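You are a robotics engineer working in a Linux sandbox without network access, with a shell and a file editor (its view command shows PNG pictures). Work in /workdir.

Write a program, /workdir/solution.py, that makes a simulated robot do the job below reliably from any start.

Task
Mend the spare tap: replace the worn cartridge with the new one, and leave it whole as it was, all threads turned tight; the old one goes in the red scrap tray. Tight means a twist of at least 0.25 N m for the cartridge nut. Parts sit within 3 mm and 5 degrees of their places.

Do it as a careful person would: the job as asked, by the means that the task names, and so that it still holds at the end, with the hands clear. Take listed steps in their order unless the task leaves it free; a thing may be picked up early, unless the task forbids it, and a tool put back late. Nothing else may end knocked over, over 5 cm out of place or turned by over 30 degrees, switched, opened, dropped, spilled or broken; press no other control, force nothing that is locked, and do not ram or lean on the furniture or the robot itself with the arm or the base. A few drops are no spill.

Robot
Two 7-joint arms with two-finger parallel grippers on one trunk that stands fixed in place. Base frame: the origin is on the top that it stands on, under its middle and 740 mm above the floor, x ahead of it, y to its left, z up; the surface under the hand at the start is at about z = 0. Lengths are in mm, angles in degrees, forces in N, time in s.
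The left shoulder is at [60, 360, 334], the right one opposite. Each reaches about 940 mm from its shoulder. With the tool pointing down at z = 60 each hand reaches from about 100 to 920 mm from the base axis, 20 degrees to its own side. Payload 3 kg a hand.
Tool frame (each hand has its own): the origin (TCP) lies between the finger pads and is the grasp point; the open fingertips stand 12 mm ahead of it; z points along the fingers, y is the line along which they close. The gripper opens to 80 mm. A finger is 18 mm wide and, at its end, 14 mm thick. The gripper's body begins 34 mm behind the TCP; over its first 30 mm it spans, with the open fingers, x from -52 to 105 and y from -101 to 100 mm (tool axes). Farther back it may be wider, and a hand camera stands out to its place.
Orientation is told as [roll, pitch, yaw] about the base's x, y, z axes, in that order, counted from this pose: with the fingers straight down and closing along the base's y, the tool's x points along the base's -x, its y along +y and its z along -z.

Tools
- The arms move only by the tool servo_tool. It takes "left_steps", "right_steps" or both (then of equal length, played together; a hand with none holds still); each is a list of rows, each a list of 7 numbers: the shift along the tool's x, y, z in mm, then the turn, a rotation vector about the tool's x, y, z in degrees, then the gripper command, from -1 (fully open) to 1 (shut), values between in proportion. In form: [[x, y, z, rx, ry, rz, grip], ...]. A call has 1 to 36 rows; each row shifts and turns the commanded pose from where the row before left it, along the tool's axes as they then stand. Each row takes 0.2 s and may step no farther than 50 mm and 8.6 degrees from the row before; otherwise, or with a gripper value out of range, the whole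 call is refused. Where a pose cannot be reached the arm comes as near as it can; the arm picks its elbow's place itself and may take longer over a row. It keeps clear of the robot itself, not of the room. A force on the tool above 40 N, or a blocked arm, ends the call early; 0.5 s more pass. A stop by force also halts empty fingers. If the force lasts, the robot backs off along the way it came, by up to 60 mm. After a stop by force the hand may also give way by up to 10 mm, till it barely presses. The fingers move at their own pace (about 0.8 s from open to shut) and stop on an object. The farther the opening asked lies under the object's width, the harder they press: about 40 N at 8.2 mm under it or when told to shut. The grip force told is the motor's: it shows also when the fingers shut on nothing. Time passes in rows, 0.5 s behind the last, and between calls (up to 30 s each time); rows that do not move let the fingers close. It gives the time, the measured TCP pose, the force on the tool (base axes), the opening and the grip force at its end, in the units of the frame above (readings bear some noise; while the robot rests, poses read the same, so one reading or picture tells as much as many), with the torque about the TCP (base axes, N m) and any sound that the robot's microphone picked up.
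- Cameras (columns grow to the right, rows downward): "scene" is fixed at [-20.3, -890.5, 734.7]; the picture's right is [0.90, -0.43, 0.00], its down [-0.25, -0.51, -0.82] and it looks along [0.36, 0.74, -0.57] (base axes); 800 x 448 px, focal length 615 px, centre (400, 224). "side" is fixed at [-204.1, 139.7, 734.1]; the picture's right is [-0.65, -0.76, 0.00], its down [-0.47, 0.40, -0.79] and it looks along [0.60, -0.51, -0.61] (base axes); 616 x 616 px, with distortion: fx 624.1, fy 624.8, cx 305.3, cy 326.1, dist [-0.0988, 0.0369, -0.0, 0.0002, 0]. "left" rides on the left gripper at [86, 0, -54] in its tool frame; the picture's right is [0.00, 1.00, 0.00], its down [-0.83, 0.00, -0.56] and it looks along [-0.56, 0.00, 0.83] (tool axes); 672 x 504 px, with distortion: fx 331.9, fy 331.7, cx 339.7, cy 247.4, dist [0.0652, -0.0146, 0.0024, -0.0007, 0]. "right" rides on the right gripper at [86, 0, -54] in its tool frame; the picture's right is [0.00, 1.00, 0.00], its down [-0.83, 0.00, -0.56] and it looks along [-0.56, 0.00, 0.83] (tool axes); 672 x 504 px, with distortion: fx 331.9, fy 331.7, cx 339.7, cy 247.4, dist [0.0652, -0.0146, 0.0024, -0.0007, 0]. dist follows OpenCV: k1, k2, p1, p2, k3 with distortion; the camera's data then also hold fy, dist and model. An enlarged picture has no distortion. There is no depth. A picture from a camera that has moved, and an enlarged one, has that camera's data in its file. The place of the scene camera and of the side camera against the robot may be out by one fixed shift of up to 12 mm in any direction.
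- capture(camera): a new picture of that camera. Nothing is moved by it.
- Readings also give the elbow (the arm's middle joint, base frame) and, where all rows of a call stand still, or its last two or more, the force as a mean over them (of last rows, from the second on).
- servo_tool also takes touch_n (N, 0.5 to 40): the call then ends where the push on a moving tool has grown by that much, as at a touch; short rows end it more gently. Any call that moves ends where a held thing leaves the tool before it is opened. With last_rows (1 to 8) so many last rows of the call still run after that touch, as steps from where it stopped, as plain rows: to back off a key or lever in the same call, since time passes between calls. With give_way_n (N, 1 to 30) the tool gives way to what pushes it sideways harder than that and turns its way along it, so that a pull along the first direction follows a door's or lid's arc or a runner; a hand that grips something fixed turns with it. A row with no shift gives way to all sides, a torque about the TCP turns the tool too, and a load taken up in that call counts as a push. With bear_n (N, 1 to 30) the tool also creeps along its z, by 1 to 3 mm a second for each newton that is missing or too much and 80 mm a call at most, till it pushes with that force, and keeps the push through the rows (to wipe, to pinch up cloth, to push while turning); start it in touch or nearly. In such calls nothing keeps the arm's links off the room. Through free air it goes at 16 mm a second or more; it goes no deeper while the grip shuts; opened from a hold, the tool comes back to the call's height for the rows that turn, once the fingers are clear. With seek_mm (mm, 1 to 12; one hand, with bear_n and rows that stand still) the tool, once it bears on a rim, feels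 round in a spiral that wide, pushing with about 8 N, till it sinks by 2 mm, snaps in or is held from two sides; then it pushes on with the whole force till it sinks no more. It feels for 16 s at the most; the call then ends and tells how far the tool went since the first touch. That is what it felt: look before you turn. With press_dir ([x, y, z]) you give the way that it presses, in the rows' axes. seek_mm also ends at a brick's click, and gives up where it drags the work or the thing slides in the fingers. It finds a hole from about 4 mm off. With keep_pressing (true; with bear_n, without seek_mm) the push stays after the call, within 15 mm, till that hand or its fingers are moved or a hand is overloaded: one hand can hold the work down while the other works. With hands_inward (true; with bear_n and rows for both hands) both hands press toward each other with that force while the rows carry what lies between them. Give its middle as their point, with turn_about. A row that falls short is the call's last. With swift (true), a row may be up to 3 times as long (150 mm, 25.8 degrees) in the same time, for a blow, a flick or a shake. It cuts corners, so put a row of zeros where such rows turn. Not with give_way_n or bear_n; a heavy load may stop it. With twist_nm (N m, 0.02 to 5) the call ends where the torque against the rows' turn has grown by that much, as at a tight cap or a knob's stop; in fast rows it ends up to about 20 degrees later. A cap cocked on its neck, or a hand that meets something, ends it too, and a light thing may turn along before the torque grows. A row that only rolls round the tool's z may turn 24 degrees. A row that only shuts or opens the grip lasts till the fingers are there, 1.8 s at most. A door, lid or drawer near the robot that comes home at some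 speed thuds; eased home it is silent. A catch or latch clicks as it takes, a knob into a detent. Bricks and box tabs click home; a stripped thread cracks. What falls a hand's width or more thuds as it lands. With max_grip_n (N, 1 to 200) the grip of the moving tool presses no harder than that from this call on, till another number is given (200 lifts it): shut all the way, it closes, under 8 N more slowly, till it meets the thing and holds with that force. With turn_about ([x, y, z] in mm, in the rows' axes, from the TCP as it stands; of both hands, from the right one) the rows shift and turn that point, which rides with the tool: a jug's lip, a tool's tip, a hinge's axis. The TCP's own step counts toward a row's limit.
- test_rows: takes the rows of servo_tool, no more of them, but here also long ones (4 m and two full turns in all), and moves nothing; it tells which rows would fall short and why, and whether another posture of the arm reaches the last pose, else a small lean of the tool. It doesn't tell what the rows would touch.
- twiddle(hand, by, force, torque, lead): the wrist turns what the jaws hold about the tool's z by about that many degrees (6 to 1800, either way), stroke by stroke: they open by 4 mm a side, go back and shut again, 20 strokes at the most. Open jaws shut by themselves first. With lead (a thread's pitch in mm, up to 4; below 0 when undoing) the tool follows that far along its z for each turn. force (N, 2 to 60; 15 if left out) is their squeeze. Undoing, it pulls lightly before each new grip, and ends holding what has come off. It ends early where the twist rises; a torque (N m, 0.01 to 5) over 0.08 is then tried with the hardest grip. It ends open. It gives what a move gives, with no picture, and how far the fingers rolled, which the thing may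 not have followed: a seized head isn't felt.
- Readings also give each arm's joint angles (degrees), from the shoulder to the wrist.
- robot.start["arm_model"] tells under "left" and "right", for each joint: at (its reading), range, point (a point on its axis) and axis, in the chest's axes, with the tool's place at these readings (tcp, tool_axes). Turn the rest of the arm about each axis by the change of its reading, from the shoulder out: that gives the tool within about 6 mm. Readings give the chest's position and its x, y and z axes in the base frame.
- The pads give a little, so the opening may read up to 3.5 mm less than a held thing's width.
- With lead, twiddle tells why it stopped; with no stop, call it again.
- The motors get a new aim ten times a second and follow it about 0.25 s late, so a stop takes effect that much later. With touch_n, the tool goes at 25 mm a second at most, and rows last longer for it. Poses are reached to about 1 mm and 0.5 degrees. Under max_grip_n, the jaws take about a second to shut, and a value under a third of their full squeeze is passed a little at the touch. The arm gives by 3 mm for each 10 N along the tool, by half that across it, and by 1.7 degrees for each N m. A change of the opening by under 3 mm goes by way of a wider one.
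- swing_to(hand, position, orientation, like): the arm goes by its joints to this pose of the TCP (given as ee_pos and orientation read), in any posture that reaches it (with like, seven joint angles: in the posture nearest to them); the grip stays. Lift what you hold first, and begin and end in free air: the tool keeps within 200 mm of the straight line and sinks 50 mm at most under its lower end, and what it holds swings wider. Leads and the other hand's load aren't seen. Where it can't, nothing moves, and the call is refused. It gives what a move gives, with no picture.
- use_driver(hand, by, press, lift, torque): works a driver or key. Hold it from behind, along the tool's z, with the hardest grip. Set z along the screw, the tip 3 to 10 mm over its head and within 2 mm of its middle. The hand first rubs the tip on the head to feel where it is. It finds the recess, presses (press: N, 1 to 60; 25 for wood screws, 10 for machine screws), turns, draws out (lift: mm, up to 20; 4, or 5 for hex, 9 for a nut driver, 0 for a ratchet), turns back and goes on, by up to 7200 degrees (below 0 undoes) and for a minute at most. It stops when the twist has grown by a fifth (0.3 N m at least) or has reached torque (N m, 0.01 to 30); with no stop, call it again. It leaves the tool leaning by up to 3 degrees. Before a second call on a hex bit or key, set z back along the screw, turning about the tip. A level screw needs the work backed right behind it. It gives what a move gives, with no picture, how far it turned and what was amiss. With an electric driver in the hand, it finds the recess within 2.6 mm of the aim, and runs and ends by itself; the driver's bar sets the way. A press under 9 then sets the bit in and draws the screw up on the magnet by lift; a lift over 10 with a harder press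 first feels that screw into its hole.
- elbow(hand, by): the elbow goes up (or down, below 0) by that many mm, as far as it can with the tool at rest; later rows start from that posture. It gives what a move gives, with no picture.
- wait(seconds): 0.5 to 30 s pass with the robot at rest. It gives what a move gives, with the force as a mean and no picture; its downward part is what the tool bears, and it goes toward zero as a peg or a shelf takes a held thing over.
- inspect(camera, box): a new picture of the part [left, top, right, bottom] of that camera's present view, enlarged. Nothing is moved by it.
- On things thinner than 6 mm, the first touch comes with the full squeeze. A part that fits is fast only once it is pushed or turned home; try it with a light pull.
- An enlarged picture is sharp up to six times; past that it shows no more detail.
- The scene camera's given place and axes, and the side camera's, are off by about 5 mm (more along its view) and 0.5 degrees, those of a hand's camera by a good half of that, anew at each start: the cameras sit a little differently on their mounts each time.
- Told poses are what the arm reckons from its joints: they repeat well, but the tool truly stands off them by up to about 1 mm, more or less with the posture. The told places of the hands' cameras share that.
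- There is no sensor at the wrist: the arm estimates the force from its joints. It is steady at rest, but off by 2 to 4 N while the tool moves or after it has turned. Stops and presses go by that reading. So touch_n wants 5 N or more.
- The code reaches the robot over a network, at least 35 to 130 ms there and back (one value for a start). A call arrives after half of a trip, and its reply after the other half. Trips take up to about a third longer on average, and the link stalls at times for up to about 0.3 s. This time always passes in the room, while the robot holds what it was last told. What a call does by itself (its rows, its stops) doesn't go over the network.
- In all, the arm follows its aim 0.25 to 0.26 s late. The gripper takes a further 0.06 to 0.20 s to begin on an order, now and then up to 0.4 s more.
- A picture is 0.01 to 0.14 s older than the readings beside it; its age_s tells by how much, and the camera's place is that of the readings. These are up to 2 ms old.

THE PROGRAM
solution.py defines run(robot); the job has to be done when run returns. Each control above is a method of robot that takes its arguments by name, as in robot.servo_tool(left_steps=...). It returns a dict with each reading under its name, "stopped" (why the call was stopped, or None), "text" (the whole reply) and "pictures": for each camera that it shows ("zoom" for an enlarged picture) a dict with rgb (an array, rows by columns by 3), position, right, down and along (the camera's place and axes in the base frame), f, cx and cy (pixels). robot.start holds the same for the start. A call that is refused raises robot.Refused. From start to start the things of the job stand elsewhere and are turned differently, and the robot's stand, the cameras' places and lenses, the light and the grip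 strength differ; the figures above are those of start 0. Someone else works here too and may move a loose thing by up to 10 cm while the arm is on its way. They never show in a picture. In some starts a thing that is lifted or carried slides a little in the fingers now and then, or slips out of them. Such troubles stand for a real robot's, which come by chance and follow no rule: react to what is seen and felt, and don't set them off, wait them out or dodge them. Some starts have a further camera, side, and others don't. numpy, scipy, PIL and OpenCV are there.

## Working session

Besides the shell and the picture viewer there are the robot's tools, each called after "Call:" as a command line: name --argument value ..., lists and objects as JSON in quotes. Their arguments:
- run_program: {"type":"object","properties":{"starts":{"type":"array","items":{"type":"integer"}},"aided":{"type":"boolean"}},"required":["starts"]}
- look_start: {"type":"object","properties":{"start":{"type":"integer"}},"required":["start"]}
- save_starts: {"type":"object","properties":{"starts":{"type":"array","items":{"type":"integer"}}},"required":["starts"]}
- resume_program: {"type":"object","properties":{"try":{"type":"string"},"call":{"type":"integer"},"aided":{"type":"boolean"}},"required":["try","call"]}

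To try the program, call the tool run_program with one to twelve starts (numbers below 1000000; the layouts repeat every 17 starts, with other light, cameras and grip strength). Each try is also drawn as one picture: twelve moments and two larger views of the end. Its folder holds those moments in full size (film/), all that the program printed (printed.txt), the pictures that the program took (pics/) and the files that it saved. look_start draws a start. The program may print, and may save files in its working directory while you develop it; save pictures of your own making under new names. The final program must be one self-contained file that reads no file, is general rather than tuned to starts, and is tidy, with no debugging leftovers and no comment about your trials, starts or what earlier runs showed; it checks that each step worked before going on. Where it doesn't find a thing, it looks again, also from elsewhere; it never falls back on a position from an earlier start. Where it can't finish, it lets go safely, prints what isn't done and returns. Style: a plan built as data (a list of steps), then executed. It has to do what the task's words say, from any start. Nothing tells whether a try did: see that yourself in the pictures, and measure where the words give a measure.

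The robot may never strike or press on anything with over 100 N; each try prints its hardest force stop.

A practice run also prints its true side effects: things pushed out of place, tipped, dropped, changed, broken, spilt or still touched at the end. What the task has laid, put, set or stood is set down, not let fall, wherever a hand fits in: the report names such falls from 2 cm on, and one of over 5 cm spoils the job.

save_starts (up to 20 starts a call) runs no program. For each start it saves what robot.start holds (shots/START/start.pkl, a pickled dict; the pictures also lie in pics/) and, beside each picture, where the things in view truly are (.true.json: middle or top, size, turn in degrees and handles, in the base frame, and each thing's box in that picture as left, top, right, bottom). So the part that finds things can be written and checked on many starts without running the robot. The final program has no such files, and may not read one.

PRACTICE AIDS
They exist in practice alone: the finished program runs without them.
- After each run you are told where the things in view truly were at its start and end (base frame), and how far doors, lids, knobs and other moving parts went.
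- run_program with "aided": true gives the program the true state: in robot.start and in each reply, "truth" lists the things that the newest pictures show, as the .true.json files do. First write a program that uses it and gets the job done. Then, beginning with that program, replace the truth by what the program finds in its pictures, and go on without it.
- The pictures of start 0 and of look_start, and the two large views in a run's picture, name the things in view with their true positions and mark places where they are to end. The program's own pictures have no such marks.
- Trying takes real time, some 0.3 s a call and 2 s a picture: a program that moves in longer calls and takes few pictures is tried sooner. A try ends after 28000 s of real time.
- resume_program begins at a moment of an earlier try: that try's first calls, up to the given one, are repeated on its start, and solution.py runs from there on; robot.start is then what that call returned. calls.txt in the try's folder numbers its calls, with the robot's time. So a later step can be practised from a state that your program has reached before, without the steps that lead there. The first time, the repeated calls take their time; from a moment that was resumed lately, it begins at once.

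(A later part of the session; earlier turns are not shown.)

```bash
cd /workdir && ls && wc -l src/* dev/tail.py && cat src/a_geometry.py src/b_shapes.py src/c_things.py
```

```text
__pycache__
dev
my
pics
runs
shots
solution.py
src
start0
  124 src/a_geometry.py
  157 src/b_shapes.py
   77 src/c_things.py
  293 src/d_vision.py
  155 src/e_arm.py
  211 src/f_look.py
  166 src/g_hands.py
  243 src/h_job.py
   58 dev/tail.py
 1484 total
"""Mend the spare tap: strip it, swap its cartridge, and build it up again.

The left arm does the work and sees with its own hand camera; the right arm is
turned out of the way. Poses are 4x4 matrices in the base frame, lengths are in
mm and angles in degrees. The job itself is the list PLAN at the end.
"""
import itertools
import math
import re
from contextlib import suppress
from dataclasses import dataclass
from functools import cache, cached_property
from typing import NamedTuple

import cv2
import numpy as np
from scipy.ndimage import gaussian_filter1d
from scipy.optimize import least_squares
from scipy.spatial import cKDTree
from scipy.spatial.transform import Rotation


class Mishap(Exception):
    """Something went wrong that a fresh look and another attempt may put right."""


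class Misplaced(Mishap):
    """A thing was found to stand elsewhere than thought, before any harm was done."""


class Unfinished(Exception):
    """A step of the plan cannot be done."""


# ---------------------------------------------------------------- poses

def shift(x=0.0, y=0.0, z=0.0):
    pose = np.eye(4)
    pose[:3, 3] = x, y, z
    return pose


def turn(roll=0.0, pitch=0.0, yaw=0.0):
    pose = np.eye(4)
    pose[:3, :3] = Rotation.from_euler("xyz", [roll, pitch, yaw], degrees=True).as_matrix()
    return pose


DOWN = turn(pitch=180)
inverse = np.linalg.inv


def moved(pose, points):
    return np.asarray(points, float) @ pose[:3, :3].T + pose[:3, 3]


def length(vectors):
    return np.linalg.norm(vectors, axis=-1)


def unit(vectors):
    return vectors / np.maximum(length(vectors), 1e-9)[..., None]


def wrapped(angle, middle=0.0, period=360.0):
    return (angle - middle + period / 2) % period - period / 2 + middle


def bearing(vector):
    return math.degrees(math.atan2(vector[1], vector[0]))


def tilt_of(pose):
    return math.degrees(math.acos(np.clip(pose[2, 2], -1, 1)))


def raised(pose, height):
    return shift(z=height) @ pose


def backed_off(tool, distance):
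    return tool @ shift(z=-distance)


def screw(motion, about=(0, 0, 0)):
    """A small shift and a small turn (in radians) about a point, as a pose."""
    pose = shift(*np.add(about, motion[:3]))
    pose[:3, :3] = Rotation.from_rotvec(motion[3:]).as_matrix()
    return pose @ shift(*np.negative(about))


def span(half, step):
    return np.arange(-half, half + step / 2, step)


def lattice(xs, ys, zs):
    return np.array(list(itertools.product(xs, ys, zs)), float)


def tool_pose(position, yaw, lean=0.0):
    """Fingers down; a lean above 0 swings them toward the camera's side."""
    return shift(*position) @ turn(pitch=lean, yaw=yaw) @ DOWN


def tool_coordinates(pose):
    """x, y, z, roll, pitch and yaw of a tool pose, the yaw within the wrist's range."""
    roll, pitch, yaw = Rotation.from_matrix((pose @ DOWN)[:3, :3]).as_euler("xyz", degrees=True)
    return np.array([*pose[:3, 3], roll, pitch, wrapped(yaw, WRIST_MIDDLE)])


def tool_yaw(pose):
    return tool_coordinates(pose)[5]


def glide(start, end, step=40.0, eased=True):
    """Tool poses on the straight way from start to end, one for each row."""
    first, last = tool_coordinates(start), tool_coordinates(end)
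    rows = max(length((last - first)[:3]) / step, length((last - first)[3:]) / 7.5, 1e-3)
    shares = np.linspace(0, 1, math.ceil(rows * (math.pi / 2 if eased else 1)) + 1)[1:]
    if eased:
        shares = (1 - np.cos(math.pi * shares)) / 2
    return [shift(*c[:3]) @ turn(*c[3:]) @ DOWN for c in first + np.outer(shares, last - first)]


# ---------------------------------------------------------------- shapes

class Lathe:
    """A solid of revolution about z. Its (radius, z) outline runs anticlockwise."""

    CELL, RIM = 0.2, 4.0

    def __init__(self, *outline, at=np.eye(4)):
        self.at = at
        self.corners = np.array(outline, float)
        self.sides = np.roll(self.corners, -1, axis=0) - self.corners
        self.normals = unit(self.sides[:, ::-1] * [1, -1])
        self.low = np.array([0, self.corners[:, 1].min() - self.RIM])
        self.high = self.corners.max(axis=0) + self.RIM
        columns, rows = np.round((self.high - self.low) / self.CELL).astype(int) + 1
        solid = np.zeros((rows, columns), np.uint8)
        cv2.fillPoly(solid, [np.round((self.corners - self.low) / self.CELL).astype(np.int32)], 1)
        self.field = self.CELL * (cv2.distanceTransform(1 - solid, cv2.DIST_L2, 5)
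                                  - cv2.distanceTransform(solid, cv2.DIST_L2, 5))

    def distance(self, points):
        flat = np.stack([np.hypot(points[..., 0], points[..., 1]), points[..., 2]], axis=-1)
        near = np.clip(flat, self.low, self.high)
        cell = np.round((near - self.low) / self.CELL).astype(int)
        return self.field[cell[..., 1], cell[..., 0]] + length(flat - near)

    @staticmethod
    def spun(flat, angles):
        """Points or directions (radius, z) set round the axis at these angles."""
        radius, z, angles = np.broadcast_arrays(flat[..., 0], flat[..., 1], angles)
        return np.stack([radius * np.cos(angles), radius * np.sin(angles), z], axis=-1)

    def surface(self, spacing):
        for corner, side in zip(self.corners, self.sides):
            for flat in corner + np.outer(shares_of(length(side), spacing), side):
                if flat[0] > 0:
                    yield self.spun(flat, math.tau * shares_of(math.tau * flat[0], spacing))

    def lines(self, eye, spacing):
        """Points and tangents of the creases and silhouettes that an eye might see."""
        for i, (corner, side, normal) in enumerate(zip(self.corners, self.sides, self.normals)):
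            if corner[0] > 0:
                angles = math.tau * shares_of(math.tau * corner[0], spacing)
                ring = self.spun(corner, angles)
                before, after = (np.sum(self.spun(n, angles) * (eye - ring), axis=1) > 0
                                 for n in (self.normals[i - 1], normal))
                keep = before | after if self.normals[i - 1] @ normal < 0.78 else before != after
                yield ring[keep], self.spun(np.array([1, 0]), angles[keep] + math.pi / 2)
            if normal[0] > 0.05:
                reach = corner[0] - normal[1] * (eye[2] - corner[1]) / normal[0]
                if abs(reach) < length(eye[:2]):
                    flat = corner + np.outer(shares_of(length(side), spacing), side)
                    for sign in (-1, 1):
                        angle = math.atan2(eye[1], eye[0]) + sign * math.acos(reach / length(eye[:2]))
                        yield self.spun(flat, angle), self.spun(unit(side) + 0 * flat, angle)


class Block:
    """A box between two opposite corners."""

    def __init__(self, low, high, at=np.eye(4)):
        self.at = at @ shift(*np.add(low, high) / 2)
        self.half = np.abs(np.subtract(high, low)) / 2

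    def distance(self, points):
        beyond = np.abs(points) - self.half
        return length(np.maximum(beyond, 0)) + np.minimum(beyond.max(axis=-1), 0)

    def surface(self, spacing):
        steps = [np.linspace(-h, h, math.ceil(2 * h / spacing) + 1) for h in self.half]
        grid = np.stack(np.meshgrid(*steps), axis=-1).reshape(-1, 3)
        yield grid[self.distance(grid) > -1e-6]

    def lines(self, eye, spacing):
        for axis, signs in itertools.product(range(3), itertools.product((-1, 1), repeat=2)):
            tangent = np.eye(3)[axis]
            along = (2 * shares_of(2 * self.half[axis], spacing) - 1) * self.half[axis]
            points = np.insert(signs, axis, 0) * self.half + np.outer(along, tangent)
            yield points, tangent + 0 * points


def shares_of(extent, spacing):
    count = max(1, round(extent / spacing))
    return (np.arange(count) + 0.5) / count


class Shape:
    """A rigid body made of lathes, blocks and other shapes."""

    def __init__(self, *pieces, at=np.eye(4)):
        self.at = at
        self.pieces = [(piece, inverse(piece.at)) for piece in pieces]

    def distance(self, points):
        """How far each point is outside the body; below 0 within it."""
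        return np.min([piece.distance(moved(back, points)) for piece, back in self.pieces], axis=0)

    def surface(self, spacing):
        return [moved(piece.at, points) for piece, _ in self.pieces for points in piece.surface(spacing)]

    @cached_property
    def cloud(self):
        return np.vstack(self.surface(4.0))

    @cached_property
    def middle(self):
        return (self.cloud.min(axis=0) + self.cloud.max(axis=0)) / 2

    @cached_property
    def radius(self):
        return length(self.cloud - self.middle).max()

    def lines(self, eye, spacing):
        return [(moved(piece.at, points), tangents @ piece.at[:3, :3].T) for piece, back in self.pieces
                for points, tangents in piece.lines(moved(back, eye), spacing)]

    def hides(self, points, eye):
        """For each point, whether the body lies between it and the eye."""
        rays, reach = unit(eye - points), length(eye - points)
        travelled = np.full(len(points), 1.0)
        hidden = np.zeros(len(points), bool)
        live = np.flatnonzero(length(np.cross(self.middle - points, rays)) < self.radius)
        while len(live):
            gap = self.distance(points[live] + rays[live] * travelled[live, None])
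            hidden[live] = gap < -0.45
            travelled[live] += np.maximum(gap, 1.0)
            live = live[~hidden[live] & (travelled[live] < reach[live] - 45)]
        return hidden


def lowest(shape, pose):
    return moved(pose, shape.cloud)[:, 2].min()


def mismatch(shape, pose, other_pose):
    return length(moved(pose, shape.cloud) - moved(other_pose, shape.cloud)).max()


def clearance(shape, pose, points):
    near = points[length(points - moved(pose, shape.middle)) < shape.radius + 30]
    return shape.distance(moved(inverse(pose), near)).min(initial=30.0)


def has_room(shape, pose, others):
    """Whether a body at this pose would keep out of the table and the other bodies."""
    points = moved(pose, shape.cloud[::3])
    depths = np.min([points[:, 2] + 2] + [body.distance(moved(inverse(at), points)) for body, at in others], axis=0)
    return np.mean(depths < -3) < 0.05


def settled(shape, pose, floor):
    """How a body comes to rest on a floor from this pose: upright, on its side or upside down."""
    axis = unit(np.cross(pose[:3, 2], (0, 0, 1))) * math.radians(wrapped(tilt_of(pose), period=90))
    pose = screw([0, 0, 0, *axis], moved(pose, shape.middle)) @ pose
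    return raised(pose, floor - lowest(shape, pose))


# ---------------------------------------------------------------- the robot and the things

OWN_SHOULDER, IDLE_SHOULDER = np.array([60.0, 360.0]), np.array([60.0, -360.0])
WRIST_MIDDLE = -115.0
FULLY_OPEN = 80.0
CAMERA = (86.0, 0.0, -54.0)


@cache
def finger_shapes(opening):
    inner = opening / 2
    return [Shape(block) for side in (-1, 1) for block in (
        Block((-9, side * inner, -10), (9, side * (inner + 14), 12)),
        Block((-11, side * inner, -34), (11, side * (inner + 26), -10)))]


@cache
def hand_shape(opening):
    return Shape(*finger_shapes(opening),
                 Block((-32, -101, -130), (32, 101, -34)),
                 Block((-52, -45, -130), (0, 45, -40)),
                 Block((60, -25, -110), (108, 25, -34)),
                 Block((-70, -70, -290), (70, 70, -130)))


ANY_TILT = tuple((tilt, 0) for tilt in (0, 15, 30, 50, 70, 90, 110, 130, 150, 165, 180))


@dataclass(eq=False)
class Thing:
    """A thing's own frame has its origin under its middle and its z along its axis."""
    name: str
    shape: Shape
    colour: tuple = None         # hue and least saturation; None for steel
    postures: tuple = ANY_TILT   # (tilt, spin about its axis) in which it may come to rest
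    round: bool = False          # any turn about its axis will do
    snaps: bool = False          # it is held in the tap by a catch
    seat: float = 0.0            # height of its foot in the whole tap
    entry: float = 0.0           # height of its foot where it is just clear of the tap
    grip_height: float = 0.0     # where the fingers hold it
    grip_width: float = 0.0


TAP = Thing("tap", Shape(
    Block((-44, -44, 0), (44, 44, 11)), Block((-12, -68, 0), (12, 68, 3)),
    Lathe((0, 11), (31, 11), (31, 14), (27.5, 15), (27.5, 62), (21, 62), (21, 84), (18.5, 84), (18.5, 58), (0, 58)),
    Lathe((0, 0), (10, 0), (10, 88), (0, 88), at=shift(20, 0, 37) @ turn(pitch=75))))
TRAY_FLOOR = 4.0
TRAY = Thing("scrap tray", Shape(
    Block((-50, -50, 0), (50, 50, TRAY_FLOOR)),
    *(Block((46, -50, 0), (50, 50, 25), at=turn(yaw=yaw)) for yaw in (0, 90, 180, 270))),
    colour=(0, 0.35))
DOTS = np.array([(0, 7, 25.3), (0, -7, 25.3)])
LEVER = Thing("lever", Shape(
    Lathe((0, 0), (19, 0), (19, 14.7), (0, 14.7)), Lathe((0, 14.7), (19, 14.7), (18.8, 20.7), (16, 25), (0, 25)),
    Block((17, -6.5, 16.7), (72.4, 6.5, 21.6)),
    *(Lathe((0, -5), (2.75, -5), (2.75, 0), (0, 0), at=shift(*dot)) for dot in DOTS)),
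    postures=((0, 0), (17, 0), (90, 80), (90, -80), (180, 0)),
    snaps=True, seat=108, entry=124, grip_height=16, grip_width=38)
DOME = Thing("dome", Shape(
    Lathe((26, 0), (27.65, 0), (27.65, 35), (26.3, 39.5), (23, 42.8), (18.5, 44.3), (13.4, 44.3), (13.4, 42.3),
          (18, 42.3), (22, 41), (25, 38), (26, 35))),
    round=True, snaps=True, seat=62, entry=124, grip_height=31.5, grip_width=55)
NUT = Thing("cartridge nut", Shape(
    Lathe((22, 0), (24.5, 0), (24.5, 20), (24, 23), (12.7, 23), (12.7, 21), (22, 21))),
    colour=(-73, 0.45), round=True, seat=74, entry=124, grip_height=18.5, grip_width=49)
CARTRIDGE = Shape(
    Lathe((0, 0), (17.5, 0), (17.5, 35.7), (12.1, 35.7), (12.1, 47), (11, 48), (0, 48)),
    Block((-4.5, -4.5, 48), (4.5, 4.5, 65.5)), Block((-20.4, -3.8, 12), (-17, 3.8, 30)))
WORN = Thing("worn cartridge", CARTRIDGE, colour=(-44, 0.22), seat=58, entry=84, grip_height=62, grip_width=9)
NEW = Thing("new cartridge", CARTRIDGE, colour=(122, 0.3), seat=58, entry=84, grip_height=62, grip_width=9)

THREAD_PITCH, THREAD_TURNS = 2.0, 3.0
THREAD_LENGTH = THREAD_PITCH * THREAD_TURNS
TIGHTENING_TWIST = 0.55
```

```bash
cd /workdir && cat src/d_vision.py
```

```text
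# ---------------------------------------------------------------- seeing

SURE = 0.55   # a thing counts as seen when this share of its outline is found


def blurred(image, sigma):
    return cv2.GaussianBlur(np.asarray(image, np.float32), (0, 0), sigma)


def widened(image, by):
    return cv2.dilate(np.asarray(image, np.float32), np.ones((2 * by + 1,) * 2, np.uint8))


def level_grid(middle, half, cell):
    """A square of points on a level plane."""
    xs, ys = np.meshgrid(span(half, cell), span(half, cell))
    return np.dstack([xs, ys, 0 * xs]) + middle


def peaks(scores, count, apart):
    """Indices of the highest local maxima of a map."""
    tops = np.argwhere((scores == widened(scores, apart)) & (scores > 0))
    return [tuple(top) for top in tops[np.argsort(-scores[tuple(tops.T)])[:count]]]


class Eye:
    """The left hand's camera, with the error of its mount and its colour cast."""

    def __init__(self, arm):
        self.arm = arm
        self.mount = np.eye(4)
        self.first = View(self, arm.robot.start["pictures"]["left"], arm.pose, arm.width)
        self.cast = np.median(self.first.chroma[self.first.free == 0], axis=0)

    def look(self, point=None, radius=None):
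        """A picture without distortion: of all in view, or enlarged about a point."""
        size = np.array(self.first.free.shape[::-1])
        middle = half = size / 2
        if point is not None:
            point = moved(self.first.tool @ inverse(self.arm.pose), point)
            half = half * min(1, radius / self.first.pixel_size(point) / half[1])
            middle = np.clip(self.first.pixels(point), half, size - half)
        reply = self.arm.robot.inspect(camera="left", box=[int(v) for v in (*middle - half, *middle + half)])
        return View(self, reply["pictures"]["zoom"], self.arm.pose, self.arm.width)


class View:
    """One picture from the hand camera, in logarithms of brightness."""

    def __init__(self, camera, picture, tool, opening):
        self.camera, self.tool = camera, tool
        self.told = np.eye(4)
        self.told[:3] = np.transpose([picture[key] for key in ("right", "down", "along", "position")])
        self.focal, self.centre = picture["f"], np.array([picture["cx"], picture["cy"]]) - 0.5
        self.image = np.log(np.asarray(picture["rgb"], np.float32) + 12)
        self.remount()
        self.free = np.ones(self.image.shape[:2], np.float32)
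        for finger in finger_shapes(round(opening)):
            self.cover(finger, tool)

    def remount(self):
        pose = self.told @ self.camera.mount
        self.eye, self.back = pose[:3, 3], inverse(pose)

    def pixels(self, points):
        local = moved(self.back, points)
        return self.focal * local[..., :2] / np.maximum(local[..., 2:], 1.0) + self.centre

    def pixel_size(self, point):
        return max(moved(self.back, point)[2], 30.0) / self.focal

    def sample(self, image, points):
        """The values of an image at a 2-D array of points."""
        return cv2.remap(image, self.pixels(points).astype(np.float32), None, cv2.INTER_LINEAR)

    def patch(self, shape, pose):
        """The pixels that a body takes up."""
        hull = cv2.convexHull(np.round(self.pixels(moved(pose, shape.cloud))).astype(np.int32))
        return cv2.fillConvexPoly(np.zeros_like(self.free), hull, 1)

    def cover(self, shape, pose):
        """Leave a body's pixels out of all that follows."""
        self.free *= 1 - widened(self.patch(shape, pose), 3)

    def shows(self, points):
        return self.sample(self.free, points) > 0.99

    @property
    def chroma(self):
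        smooth = blurred(self.image, 1.0)
        return smooth[..., ::2] - smooth[..., 1:2]

    def coloured_like(self, thing):
        chroma = self.chroma - self.camera.cast
        if thing.colour is None:
            return length(chroma) < 0.3
        hue, saturation = thing.colour
        return chroma @ turn(yaw=hue)[:2, 0] > np.maximum(saturation, 0.94 * length(chroma))

    @cached_property
    def noise(self):
        return 0.7 * np.median(length(gaussian_filter1d(cv2.blur(self.image, (1, 5)), 1.0, axis=1, order=1)))

    @cached_property
    def edges(self):
        """Each sharp edge as a vector of length up to 1 at twice its angle."""
        dy, dx = np.gradient(blurred(self.image, 1.0), axis=(0, 1))
        slope = np.sqrt((dx * dx + dy * dy).sum(axis=2))
        ridge = np.maximum(slope - blurred(slope, 2.5), 0) ** 2
        doubled = np.dstack([(dx * dx - dy * dy).sum(axis=2), (2 * dx * dy).sum(axis=2)])
        return unit(doubled) * (ridge / (ridge + (1.5 * np.median(slope)) ** 2 + 1e-9))[..., None]

    def outline(self, shape, pose, others, spacing):
        """Points on the shape's visible edges, and the directions along these."""
        points, along = map(np.vstack, zip(*shape.lines(moved(inverse(pose), self.eye), spacing)))
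        points, along = moved(pose, points), along @ pose[:3, :3].T
        seen = self.shows(points[None])[0] & (length(np.cross(along, unit(points - self.eye))) > 0.25)
        for body, at in [(shape, pose), *others]:
            seen[seen] = ~body.hides(moved(inverse(at), points[seen]), moved(inverse(at), self.eye))
        return points[seen], along[seen]

    def crossings(self, points, along, reach):
        """Looks across each edge point: gives the directions, the offsets and the strength of an edge at each."""
        pixel = self.pixel_size(points.mean(axis=0))
        across = unit(np.cross(along, points - self.eye))
        offsets = 0.7 * pixel * span(math.ceil(reach / (0.7 * pixel)) + 4, 1)
        lines = points[:, None] + across[:, None] * offsets[:, None]
        values = np.mean([self.sample(self.image, lines + along[:, None] * slide)
                          for slide in span(1, 0.5) * max(0.7, pixel)], axis=0)
        slope = length(gaussian_filter1d(values, 1.4, axis=1, order=1, mode="nearest"))
        ridge = np.maximum(slope - gaussian_filter1d(slope, 4, axis=1), 0) ** 2
        is_peak = slope == cv2.dilate(slope, np.ones((1, 3), np.uint8))
        return across, offsets, is_peak * ridge / (ridge + (1.5 * self.noise) ** 2 + 1e-9)


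def find_dots(views, middle, half, cell):
    """Pairs of a red and a blue dot like those on the lever, level with `middle`, the clearest first."""
    grid = level_grid(middle, half, cell)
    maps = []
    for view in views:
        warmth = view.sample(view.image, grid) @ np.float32([1, -0.3, -0.7])
        spots = blurred(warmth, 1.5 / cell) - blurred(warmth, 3.5 / cell)
        maps.append(spots * (blurred(view.shows(grid), 3 / cell) > 0.95))
    spots = np.median(maps, axis=0)

    def lone_spots(signed):
        for peak in peaks(signed, 40, round(4 / cell)):
            away = length(grid - grid[peak])
            strength = signed[peak] - signed[abs(away - 7) < cell / 2].max()
            if strength > 0.05:
                weights = np.maximum(signed / signed[peak] - 0.5, 0) * (away < 4)
                yield strength, np.tensordot(weights, grid, 2) / weights.sum()

    pairs = [(min(red[0], blue[0]), np.array([red[1], blue[1]]))
             for red, blue in itertools.product(lone_spots(spots), lone_spots(-spots))
             if abs(length(red[1] - blue[1]) - length(DOTS[0] - DOTS[1])) < 2.5]
    return [dots for _, dots in sorted(pairs, key=lambda pair: -pair[0])]


def calibrate(sightings, lever):
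    """The camera's true place on its mount and the lever's pose, from (view, dots) seen from several sides."""
    seen = [(view.told, unit(moved(view.back, dots)), length(dots - view.eye)) for view, dots in sightings]

    def unpack(values):
        return screw(values[:6]), shift(*values[6:9]) @ lever @ turn(yaw=values[9])

    def errors(values):
        mount, pose = unpack(values)
        misses = [(unit(moved(inverse(told @ mount) @ pose, DOTS)) - rays) * far[:, None] / (0.08 + 0.0005 * far[0])
                  for told, rays, far in seen]
        return np.concatenate([np.ravel(misses), values[:3] / (2, 2, 5), values[3:6] / 0.005, [values[8] / 0.7]])

    values = np.zeros(10)
    for loss in ("soft_l1", "cauchy"):
        values = least_squares(errors, values, x_scale=[1, 1, 1, .005, .005, .005, 1, 1, 1, 1], loss=loss, f_scale=3).x
    return unpack(values)


class Fit(NamedTuple):
    pose: np.ndarray
    share: float = 0.0            # of the visible outline that lies on edges
    evidence: float = -math.inf   # grows with the length of outline found, and falls with that missed


def refine(shape, pose, views, others, slack, axes=np.eye(4)):
    """Pull the shape's outline onto the nearest edges.

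    slack tells how freely it may shift along (mm) and turn about (degrees) the given axes.
    """
    freedom = np.kron(np.eye(2), axes[:3, :3]) * [*slack[:3], *np.radians(slack[3:])]
    gone = np.zeros(6)
    for widths in ((1.8, 1.8, 1.4, 1.2), (1.4, 1.2, 1.0, 0.8), (0.8, 0.6, 0.5), (0.5, 0.35, 0.35)):
        middle, looks = moved(pose, shape.middle), []
        for view in views:
            points, along = view.outline(shape, pose, others, 1.5)
            if len(points):
                across, offsets, strength = view.crossings(points, along, 3 * widths[0])
                effect = np.hstack([across, np.cross(points - middle, across)]) @ freedom
                looks.append((effect, offsets, strength, max(0.7 * view.pixel_size(middle), 0.55 * (len(views) > 1))))
        if not looks:
            return Fit(pose)
        motion = np.zeros(6)
        for width in widths:
            stiffness, pull, found = np.eye(6), -gone, []
            for effect, offsets, strength, finest in looks:
                misses = (offsets - (effect @ motion)[:, None]) / max(width, finest)
                votes = strength * np.exp(-0.5 * misses ** 2)
                trust = 0.1 / (votes.sum(axis=1) + 0.3) / max(width, finest) ** 2
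                stiffness += effect.T * (trust * votes.sum(axis=1)) @ effect
                pull += effect.T @ (trust * (votes @ offsets))
                found.append((strength * (abs(misses) < 1.5)).max(axis=1))
            motion = np.linalg.solve(stiffness, pull)
        pose, gone = screw(freedom @ motion, middle) @ pose, gone + motion
    found = np.concatenate(found)
    return Fit(pose, found.sum() / (len(found) + 10), np.sum(found - 0.45))


def best_fit(shape, guesses, offsets, views, others, slack, axes):
    """Slide each guessed pose by each offset, and refine the few that lie best on the edges."""
    spread = [blurred(view.edges, max(1.4 / view.pixel_size(guesses[0][:3, 3]), 1)) for view in views]
    ranked = []
    for guess in guesses:
        total, count = np.zeros(len(offsets)), 30 * len(views)
        for view, edges in zip(views, spread):
            points, along = view.outline(shape, guess, others, 3.5)
            if len(points):
                u, v = unit(view.pixels(points + along) - view.pixels(points)).T
                total += np.einsum("opc,cp->o", view.sample(edges, offsets[:, None] + points), [v * v - u * u, -2 * u * v])
                count += len(points)
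        ranked.append((total.max() / count, shift(*offsets[total.argmax()]) @ guess))
    ranked.sort(key=lambda entry: -entry[0])
    poses = itertools.islice((pose for _, pose in ranked if has_room(shape, pose, others)), 8)
    return max((refine(shape, pose, views, others, slack, axes) for pose in poses),
               key=lambda fit: fit.evidence, default=Fit(guesses[0]))


def locate(thing, guesses, offsets, views, others, slack, axes=np.eye(4)):
    """The thing's pose, if its outline and its colour are found near one of the guesses; else None."""
    fit = best_fit(thing.shape, guesses, offsets, views, others, slack, axes)
    if not thing.round:
        spins = [fit.pose @ turn(yaw=spin) for spin in range(0, 360, 10)]
        fit = best_fit(thing.shape, spins, lattice(*[span(1.5, 1.5)] * 3) * np.sign(slack[:3]), views, others, slack, axes)
    colours = np.concatenate([view.coloured_like(thing)[view.patch(thing.shape, fit.pose) * view.free > 0]
                              for view in views])
    return fit.pose if fit.share > SURE and colours.mean() > 0.15 else None


def find_tray(views, middle, half):
    """The pose of the square that holds the most of the tray's colour, if it holds enough; else None."""
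    cell = 2.0
    grid = level_grid((*middle[:2], TRAY.shape.middle[2]), half, cell)
    votes = np.mean([view.sample((2 * view.coloured_like(TRAY) - 1) * view.free, grid) for view in views], axis=0)
    found = [(0.3, None)]
    for yaw in range(0, 90, 5):
        square = TRAY.shape.distance(moved(turn(yaw=-yaw), level_grid((0, 0, 1), 72, cell))) < 0
        scores = blurred(cv2.filter2D(votes, -1, square / square.sum(), borderType=cv2.BORDER_CONSTANT), 2)
        found += [(scores[peak], shift(*grid[peak][:2]) @ turn(yaw=yaw)) for peak in peaks(scores, 1, 1)]
    return max(found, key=lambda entry: entry[0])[1]


def likely_places(thing, views, earlier_views):
    """Places on the table with edges of the thing's colour that the earlier views, if any, do not have."""
    grid = level_grid((*np.mean([view.eye[:2] for view in views], axis=0), 20), 400, 2.0)
    total = 0
    for view, earlier in itertools.zip_longest(views, earlier_views):
        edges = view.sample(widened(length(view.edges) > 0.4, 1) * widened(view.coloured_like(thing), 1) * view.free, grid)
        if earlier:
            edges *= earlier.sample(1 - widened(length(earlier.edges) > 0.2, 3), grid)
        total += blurred(edges, thing.shape.radius / 4)
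    return [grid[peak] for peak in peaks(total, 4, 15) if total[peak] > 0.1]


def relief(views):
    """Points on whatever is not level with the table: along each ray, the height at which the views agree."""
    eye = np.mean([view.eye for view in views], axis=0)
    rays = (level_grid((*eye[:2], 0), 440, 2.0) - eye) / eye[2]
    details = [(blurred(view.image, 0.8) - blurred(view.image, 3)).mean(axis=2) for view in views]
    layers = [np.dstack([detail * view.free, view.free]) for view, detail in zip(views, details)]
    best, heights, on_table = np.zeros((3, *rays.shape[:2]))
    for height in range(-40, 300, 4):
        points = eye + rays * (eye[2] - height)
        values, shown = np.moveaxis([view.sample(layer, points) for view, layer in zip(views, layers)], -1, 0)
        energy = (values ** 2).sum(axis=0)
        shared = (values.sum(axis=0) ** 2 - energy) / np.maximum(shown.sum(axis=0) - 1, 2)
        agreement = blurred(shared, 3) / (blurred(energy, 3) + 0.02 ** 2)
        heights[agreement > best] = height
        best = np.maximum(best, agreement)
        if abs(height) < 9:
            on_table = np.maximum(on_table, agreement)
    points = (eye + rays * (eye[2] - heights)[..., None])[best > np.maximum(0.7, on_table + 0.25)]
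    return points[cKDTree(points).query_ball_point(points, 10, return_length=True) > 25][::7]
```

```bash
cd /workdir && cat src/e_arm.py src/f_look.py
```

```text
# ---------------------------------------------------------------- moving

OPEN_SPACE = np.array([330.0, -100.0])


class Arm:
    """The left arm. `aim` is the pose that it was last told, `pose` the one it reads."""

    def __init__(self, robot):
        self.robot = robot
        self.sounds = []
        self.read(robot.start)
        self.aim = self.pose
        self.opening = min(self.width, FULLY_OPEN)

    def read(self, reply):
        self.pose = shift(*reply["left_ee_pos"]) @ turn(*reply["left_orientation"]) @ DOWN
        self.width = reply["left_width"]
        for heard in re.findall(r"^heard:.*", reply["text"], re.MULTILINE):
            self.sounds += re.findall("snap|pop", heard)

    def rows(self, stations):
        """Rows through the stations, each a tool pose or a new opening of the fingers."""
        rows, aim, opening = [], self.aim, self.opening
        for station in stations:
            step = np.eye(4)
            if np.isscalar(station):
                opening = min(station, FULLY_OPEN)
            else:
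                step, aim = inverse(aim) @ station, station
            motion = [*step[:3, 3], *Rotation.from_matrix(step[:3, :3]).as_rotvec(degrees=True)]
            rows.append([round(float(v), 4) for v in (*motion, 1 - 2 * opening / FULLY_OPEN)])
        return rows, aim, opening

    def play(self, stations, **options):
        """Go through the stations. Gives why the robot stopped early, or None."""
        for first in range(0, len(stations), 36):
            rows, self.aim, self.opening = self.rows(stations[first:first + 36])
            reply = self.robot.servo_tool(left_steps=rows, **options)
            self.read(reply)
            stop = "the arm fell short of its aim" if "out of reach" in reply["text"] else reply["stopped"]
            if stop:
                self.aim = self.pose
                return stop
        return None

    def reaches(self, way):
        """Whether the arm can go through these poses without meeting the robot."""
        stations = []
        for start, end in zip([self.aim, *way], way):
            stations += glide(start, end, eased=False)[::-6][::-1]
        try:
            return "short" not in self.robot.test_rows(left_steps=self.rows(stations)[0])["text"]
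        except self.robot.Refused:
            return False

    def move(self, *way, step=40.0):
        """Go through free air. A stop leaves the aim uncertain, so it is drawn toward the readings."""
        stop = self.play([pose for start, end in zip([self.aim, *way], way) for pose in glide(start, end, step)])
        if stop:
            raise Mishap(stop)
        self.aim = shift(*0.3 * (self.pose - self.aim)[:3, 3]) @ self.aim

    def feel(self, target, force, step=4.0):
        """Creep toward the target till something resists. Gives the way that is left."""
        way, left = unit((target - self.aim)[:3, 3]), math.inf
        for _ in range(4):
            stop = self.play(glide(self.aim, target, step, eased=False), touch_n=force)
            before, left = left, (target - self.pose)[:3, 3] @ way
            if not stop or "on the row's line" not in stop:
                break
            self.aim = shift(*-left * way) @ target
            if before - left < 1.0 or left < 1.5:
                break
        return left

    def fingers(self, opening):
        self.play([opening])


def crowding(tool):
    """Roughly how many mm a hand at this pose comes too near to the robot's own parts or limits."""
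    corners = moved(tool, [(0, -105, -40), (0, 105, -40), (-60, 0, -50), (108, 0, -50)])[:, :2]
    wrist = moved(tool, (0, 0, -210))[:2]
    return max(0, 130 - length(corners - IDLE_SHOULDER).min(), 165 - length(wrist - IDLE_SHOULDER),
               90 - length(corners).min(), length(wrist - OWN_SHOULDER) - 750,
               4 * (abs(tool_yaw(tool) - WRIST_MIDDLE) - 145))


def easiest_yaw(point):
    """The yaw that turns the hand's narrow side to the idle arm."""
    return wrapped(bearing(IDLE_SHOULDER - point[:2]), WRIST_MIDDLE)


def toward_open_space(tool, distance):
    way = OPEN_SPACE - tool[:2, 3]
    return shift(*unit(way) * min(distance, length(way))) @ tool


class Bench:
    """Knows where everything is, and takes the hand past it."""

    def __init__(self, robot):
        self.robot = robot
        self.arm = Arm(robot)
        self.poses = {}                    # thing -> where it stands
        self.clutter = np.empty((0, 3))    # points on everything else that rises from the table
        self.held = self.hold = None       # the thing in the fingers, and its pose in the tool frame

    def bodies(self, *apart_from):
        return [(thing.shape, pose) for thing, pose in self.poses.items() if thing not in apart_from]

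    def obstacles(self, *apart_from):
        return np.vstack([self.clutter] + [moved(pose, shape.cloud) for shape, pose in self.bodies(*apart_from)])

    def seat_of(self, thing):
        return raised(self.poses[TAP], thing.seat)

    def on_tap(self, pose):
        return length((pose - self.poses[TAP])[:2, 3]) < 30 and pose[2, 3] > 45

    def is_clear(self, way, margin):
        points = self.obstacles()
        riders = [(hand_shape(FULLY_OPEN), np.eye(4))]
        if self.held:
            riders = [(hand_shape(self.held.grip_width), np.eye(4)), (self.held.shape, self.hold)]
        return all(min(clearance(shape, tool @ at, points), lowest(shape, tool @ at)) > margin
                   for start, end in zip(way, way[1:]) for tool in glide(start, end, 15, eased=False)
                   for shape, at in riders)

    def way_to(self, target, *onward):
        """A way up, across and down to the target from which the arm can go onward, or None."""
        start = self.arm.aim
        if not self.is_clear([raised(target, 45), target], 3):
            return None
        for detour in (0, 130):
            for height in np.arange(min(start[2, 3], target[2, 3]), 420, 15):
                first, last = (raised(end, max(0, height - end[2, 3])) for end in (start, target))
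                way = [first, *(toward_open_space(end, detour) for end in (first, last) if detour), last]
                if self.is_clear(way, 14):
                    if self.arm.reaches([*way, target, *onward]):
                        return [*way, target]
                    break
        return None

    def go_to_first(self, choices, what, tries=40):
        """Each choice is (target, poses onward from it, result). Goes to the first that can be done."""
        for target, onward, result in itertools.islice(choices, tries):
            way = self.way_to(target, *onward)
            if way:
                self.arm.move(*way)
                return result
        raise Mishap(f"the arm finds no way to {what}")


# ---------------------------------------------------------------- looking for things

# The camera's x and y high above the bench, and the hand's yaw there.
LOOKOUTS = [(250, -150, 0), (400, -190, -180), (300, 80, 0), (480, -20, -180)]


def overhead(x, y, yaw):
    tool = tool_pose((0, 0, 0), yaw, lean=28)
    return shift(*(x, y, 450) - moved(tool, CAMERA)) @ tool


def attitudes(thing, most_tilt):
    for tilt, spin in thing.postures:
        count = max(1, round(22 * math.sin(math.radians(tilt)))) if thing.postures is ANY_TILT else 24
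        for yaw in np.arange(count) * 360 / count if tilt <= most_tilt else ():
            yield turn(pitch=tilt, yaw=yaw) @ turn(yaw=spin)


class Scout(Bench):
    """Finds the things, and keeps track of them."""

    def __init__(self, robot):
        super().__init__(robot)
        self.eye = Eye(self.arm)
        self.first_views = {}   # lookout -> what it showed before anything was touched

    def view_from(self, tools, *detail):
        """A list with the view from the first of these tool poses that can be reached, or an empty one."""
        for tool in itertools.islice((tool for tool in tools if crowding(tool) < 10 and self.is_clear([tool, tool], 20)), 8):
            way = self.way_to(tool)
            if way:
                self.arm.move(*way)
                view = self.eye.look(*detail)
                if self.held:
                    view.cover(self.held.shape, view.tool @ self.hold)
                return [view]
        return []

    def overview(self, x, y, yaw):
        return [view for dx, dy in ((60, 0), (0, 60), (-50, 0), (0, -60))
                for view in self.view_from([overhead(x + dx, y + dy, yaw)])]

    def look_around(self, point, radius, stations):
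        """Close views of a point; each station is a turn from the easiest yaw and a height above it."""
        views = []
        for angle, height in stations:
            tools = (toward_open_space(tool_pose(point + (0, 0, height + rise), easiest_yaw(point) + share * angle), aside)
                     for share in (1, 0.75, 0.5) for aside in (0, 35, 70) for rise in (0, 45, 90))
            views += self.view_from(tools, point, radius)
        return views

    def find_tap(self):
        """Look down on the bench from two sides at least; the tap is known by its lever's dots and its outline."""
        whole = Shape(*(Shape(thing.shape, at=shift(z=thing.seat)) for thing in (TAP, DOME, LEVER)))
        found = [(0.4, None)]
        for lookout in LOOKOUTS:
            views = self.overview(*lookout)
            if len(views) < 3:
                continue
            self.first_views[lookout] = views
            for red, blue in find_dots(views, (*lookout[:2], LEVER.seat + DOTS[0, 2]), 300, 1.0)[:6]:
                pose = shift(*(red + blue)[:2] / 2) @ turn(yaw=bearing(red - blue) - 90)
                found.append((np.median([refine(whole, pose, [view], [], (3, 3, 3, 0, 0, 8)).share for view in views]), pose))
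            pose = max(found, key=lambda entry: entry[0])[1]
            if pose is not None and len(self.first_views) > 1:
                return self.note_tap(pose)
        raise Unfinished("the tap is not to be seen")

    def note_tap(self, pose):
        self.poses.update({thing: raised(pose, thing.seat) for thing in (TAP, WORN, NUT, DOME, LEVER)})

    def measure_tap(self):
        """Seeing the lever's dots from all round gives both the tap's place and the camera's own error."""
        top = moved(self.poses[LEVER], DOTS.mean(axis=0))
        far_views = [view for views in self.first_views.values() for view in views]

        def sightings(views):
            return [(view, dots) for view in views for dots in find_dots([view], top, 22, 0.2)[:1]]

        near = []
        for stations in (((115, 110), (55, 60), (0, 130), (-55, 60), (-110, 90)), ((-85, 70), (-25, 90), (85, 70))):
            near += sightings(self.look_around(top, 55, stations))
            if len(near) >= 4:
                break
        else:
            raise Unfinished("the lever's dots cannot be made out from close by")
        self.eye.mount, lever = calibrate(sightings(far_views) + near, self.poses[LEVER])
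        self.note_tap(raised(lever, -lever[2, 3]))
        for view in far_views:
            view.remount()

    def map_bench(self):
        """Find the tray and the new cartridge; all else that stands up is clutter."""
        self.clutter = np.vstack([relief(views) for views in self.first_views.values()])
        self.thin_clutter()
        for thing in (TRAY, NEW):
            if not any(self.pick_out(thing, lookout, views) for lookout, views in self.first_views.items()):
                self.search(thing)
            self.thin_clutter()

    def thin_clutter(self):
        points = self.clutter[(length(self.clutter[:, :2] - IDLE_SHOULDER) > 150) & (length(self.clutter[:, :2]) > 100)]
        for shape, pose in self.bodies():
            points = points[shape.distance(moved(inverse(pose), points)) > 25]
        self.clutter = points

    def search(self, thing, near=None):
        """Find a thing anew: near a place, else from the lookouts or on the tap."""
        if near is not None and self.examine(thing, near):
            return
        for lookout in LOOKOUTS + LOOKOUTS[:2]:
            views = self.overview(*lookout)
            for view, other in itertools.product(views, set(self.poses) - {TAP, TRAY}):
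                view.cover(other.shape, self.poses[other])
            if views and self.pick_out(thing, lookout, views):
                return
            if thing is not TRAY and lookout == LOOKOUTS[0] and self.examine(thing, self.poses[TAP][:3, 3]):
                return
        raise Unfinished(f"the {thing.name} is not to be seen")

    def pick_out(self, thing, lookout, views):
        """Whether the thing is found at any of the places that these views from a lookout point to."""
        if thing is TRAY:
            return self.note(TRAY, find_tray(views, lookout, 400))
        earlier = [] if thing is NEW else self.first_views.get(lookout, [])
        return any(self.examine(thing, place)
                   for place in likely_places(thing, views, earlier if len(earlier) == len(views) else []))

    def examine(self, thing, place):
        """Whether close views from three sides show the thing, in any attitude, about this place."""
        shape, tap = thing.shape, self.poses[TAP]
        if length(place[:2] - tap[:2, 3]) < 35:
            middle = moved(tap, (0, 0, 115))
            guesses = [self.seat_of(thing) @ attitude for attitude in attitudes(thing, 50)]
            offsets = lattice(span(12, 3), span(12, 3), np.arange(0, thing.entry - thing.seat + 6, 3))
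        else:
            middle = np.array([*place[:2], 20])
            guesses = [shift(*middle[:2] - moved(attitude, shape.middle)[:2], -lowest(shape, attitude)) @ attitude
                       for attitude in attitudes(thing, 180)]
            offsets = lattice(span(36, 3), span(36, 3), (0, 4, 9))
        views = self.look_around(middle, shape.radius + 45, ((100, 70), (0, 70), (-100, 70)))
        if len(views) < 2:
            return False
        pose = locate(thing, guesses, offsets, views, self.bodies(thing), (3, 3, 3, 8, 8, 8))
        if pose is not None:
            rests = (settled(shape, pose, floor) for floor in (0, TRAY_FLOOR, thing.seat))
            rest = min(rests, key=lambda rest: mismatch(shape, rest, pose))
            pose = rest if mismatch(shape, rest, pose) < 3.5 else pose
        return self.note(thing, pose)

    def note(self, thing, pose):
        self.poses.pop(thing, None)
        if pose is not None:
            self.poses[thing] = pose
        return pose is not None

    def confirm(self, thing):
        """Look at a thing from where the hand is, and put its place right."""
        pose = self.poses[thing]
        view = self.eye.look(moved(pose, thing.shape.middle), thing.shape.radius + 25)
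        offsets = lattice(span(12, 1.5), span(12, 1.5), [0])
        if not self.note(thing, locate(thing, [pose], offsets, [view], self.bodies(thing), (3, 3, 0, 0, 0, 8))):
            raise Mishap("it is not where it was expected")

    def check_bench(self):
        """Glance over the loose things, and look for any that is no longer in its place."""
        loose = [thing for thing, pose in self.poses.items() if thing is not TAP and not self.on_tap(pose)]
        places = np.array([self.poses[thing][:3, 3] for thing in loose])
        middle = (places.min(axis=0) + places.max(axis=0)) / 2
        tools = (toward_open_space(overhead(*middle[:2], yaw), aside) for aside in (0, 60, 120) for yaw in (-45, -90, 0))
        for view in self.view_from(tools, middle, length(places - middle).max() + 90):
            for thing in loose:
                if not self.still_there(thing, view):
                    print(f"  {thing.name}: it is not seen in its place")
                    del self.poses[thing]
        for thing, place in zip(loose, places):
            if thing not in self.poses:
                self.search(thing, None if thing is TRAY else place)

    def still_there(self, thing, view):
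        pose = self.poses[thing]
        if thing is TRAY:
            seen = find_tray([view], pose[:2, 3], 150)
            return seen is not None and length((seen - pose)[:2, 3]) < 14
        return refine(thing.shape, pose, [view], self.bodies(thing), (2, 2, 0, 0, 0, 3)).share > 0.42

    def measure_hold(self):
        """See how the held thing sits in the fingers. Gives the view, with the thing covered, or None."""
        thing, view = self.held, self.eye.look()
        tool = view.tool
        guesses = [tool @ turn(pitch=pitch) @ self.hold @ turn(yaw=spin)
                   for pitch in span(48, 8) for spin in (span(12, 12) if thing is LEVER else [0])]
        offsets = lattice(span(15, 1.5), [0], span(15, 1.5) + 4.5) @ tool[:3, :3].T
        pose = locate(thing, guesses, offsets, [view], [], (3, 1, 3, 1.5, 6, 5), tool)
        if pose is None:
            return None
        unslid = tool @ self.hold
        unslid = unslid @ turn(yaw=bearing((inverse(unslid) @ pose)[:3, 0]))
        if mismatch(thing.shape, unslid, pose) < 3:
            pose = refine(thing.shape, unslid, [view], [], (2, 2, 0.3, 0.15, 0.15, 4), unslid).pose
        self.hold = inverse(tool) @ pose
        self.square_up_stem()
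        view.cover(thing.shape, pose)
        return view

    def square_up_stem(self):
        """A cartridge that is held by the flats of its stem lies square to the fingers."""
        if self.held.shape is CARTRIDGE and self.arm.width < self.held.grip_width + 0.5:
            self.hold = self.hold @ turn(yaw=wrapped(bearing(self.hold[1, :2]), period=90))
```

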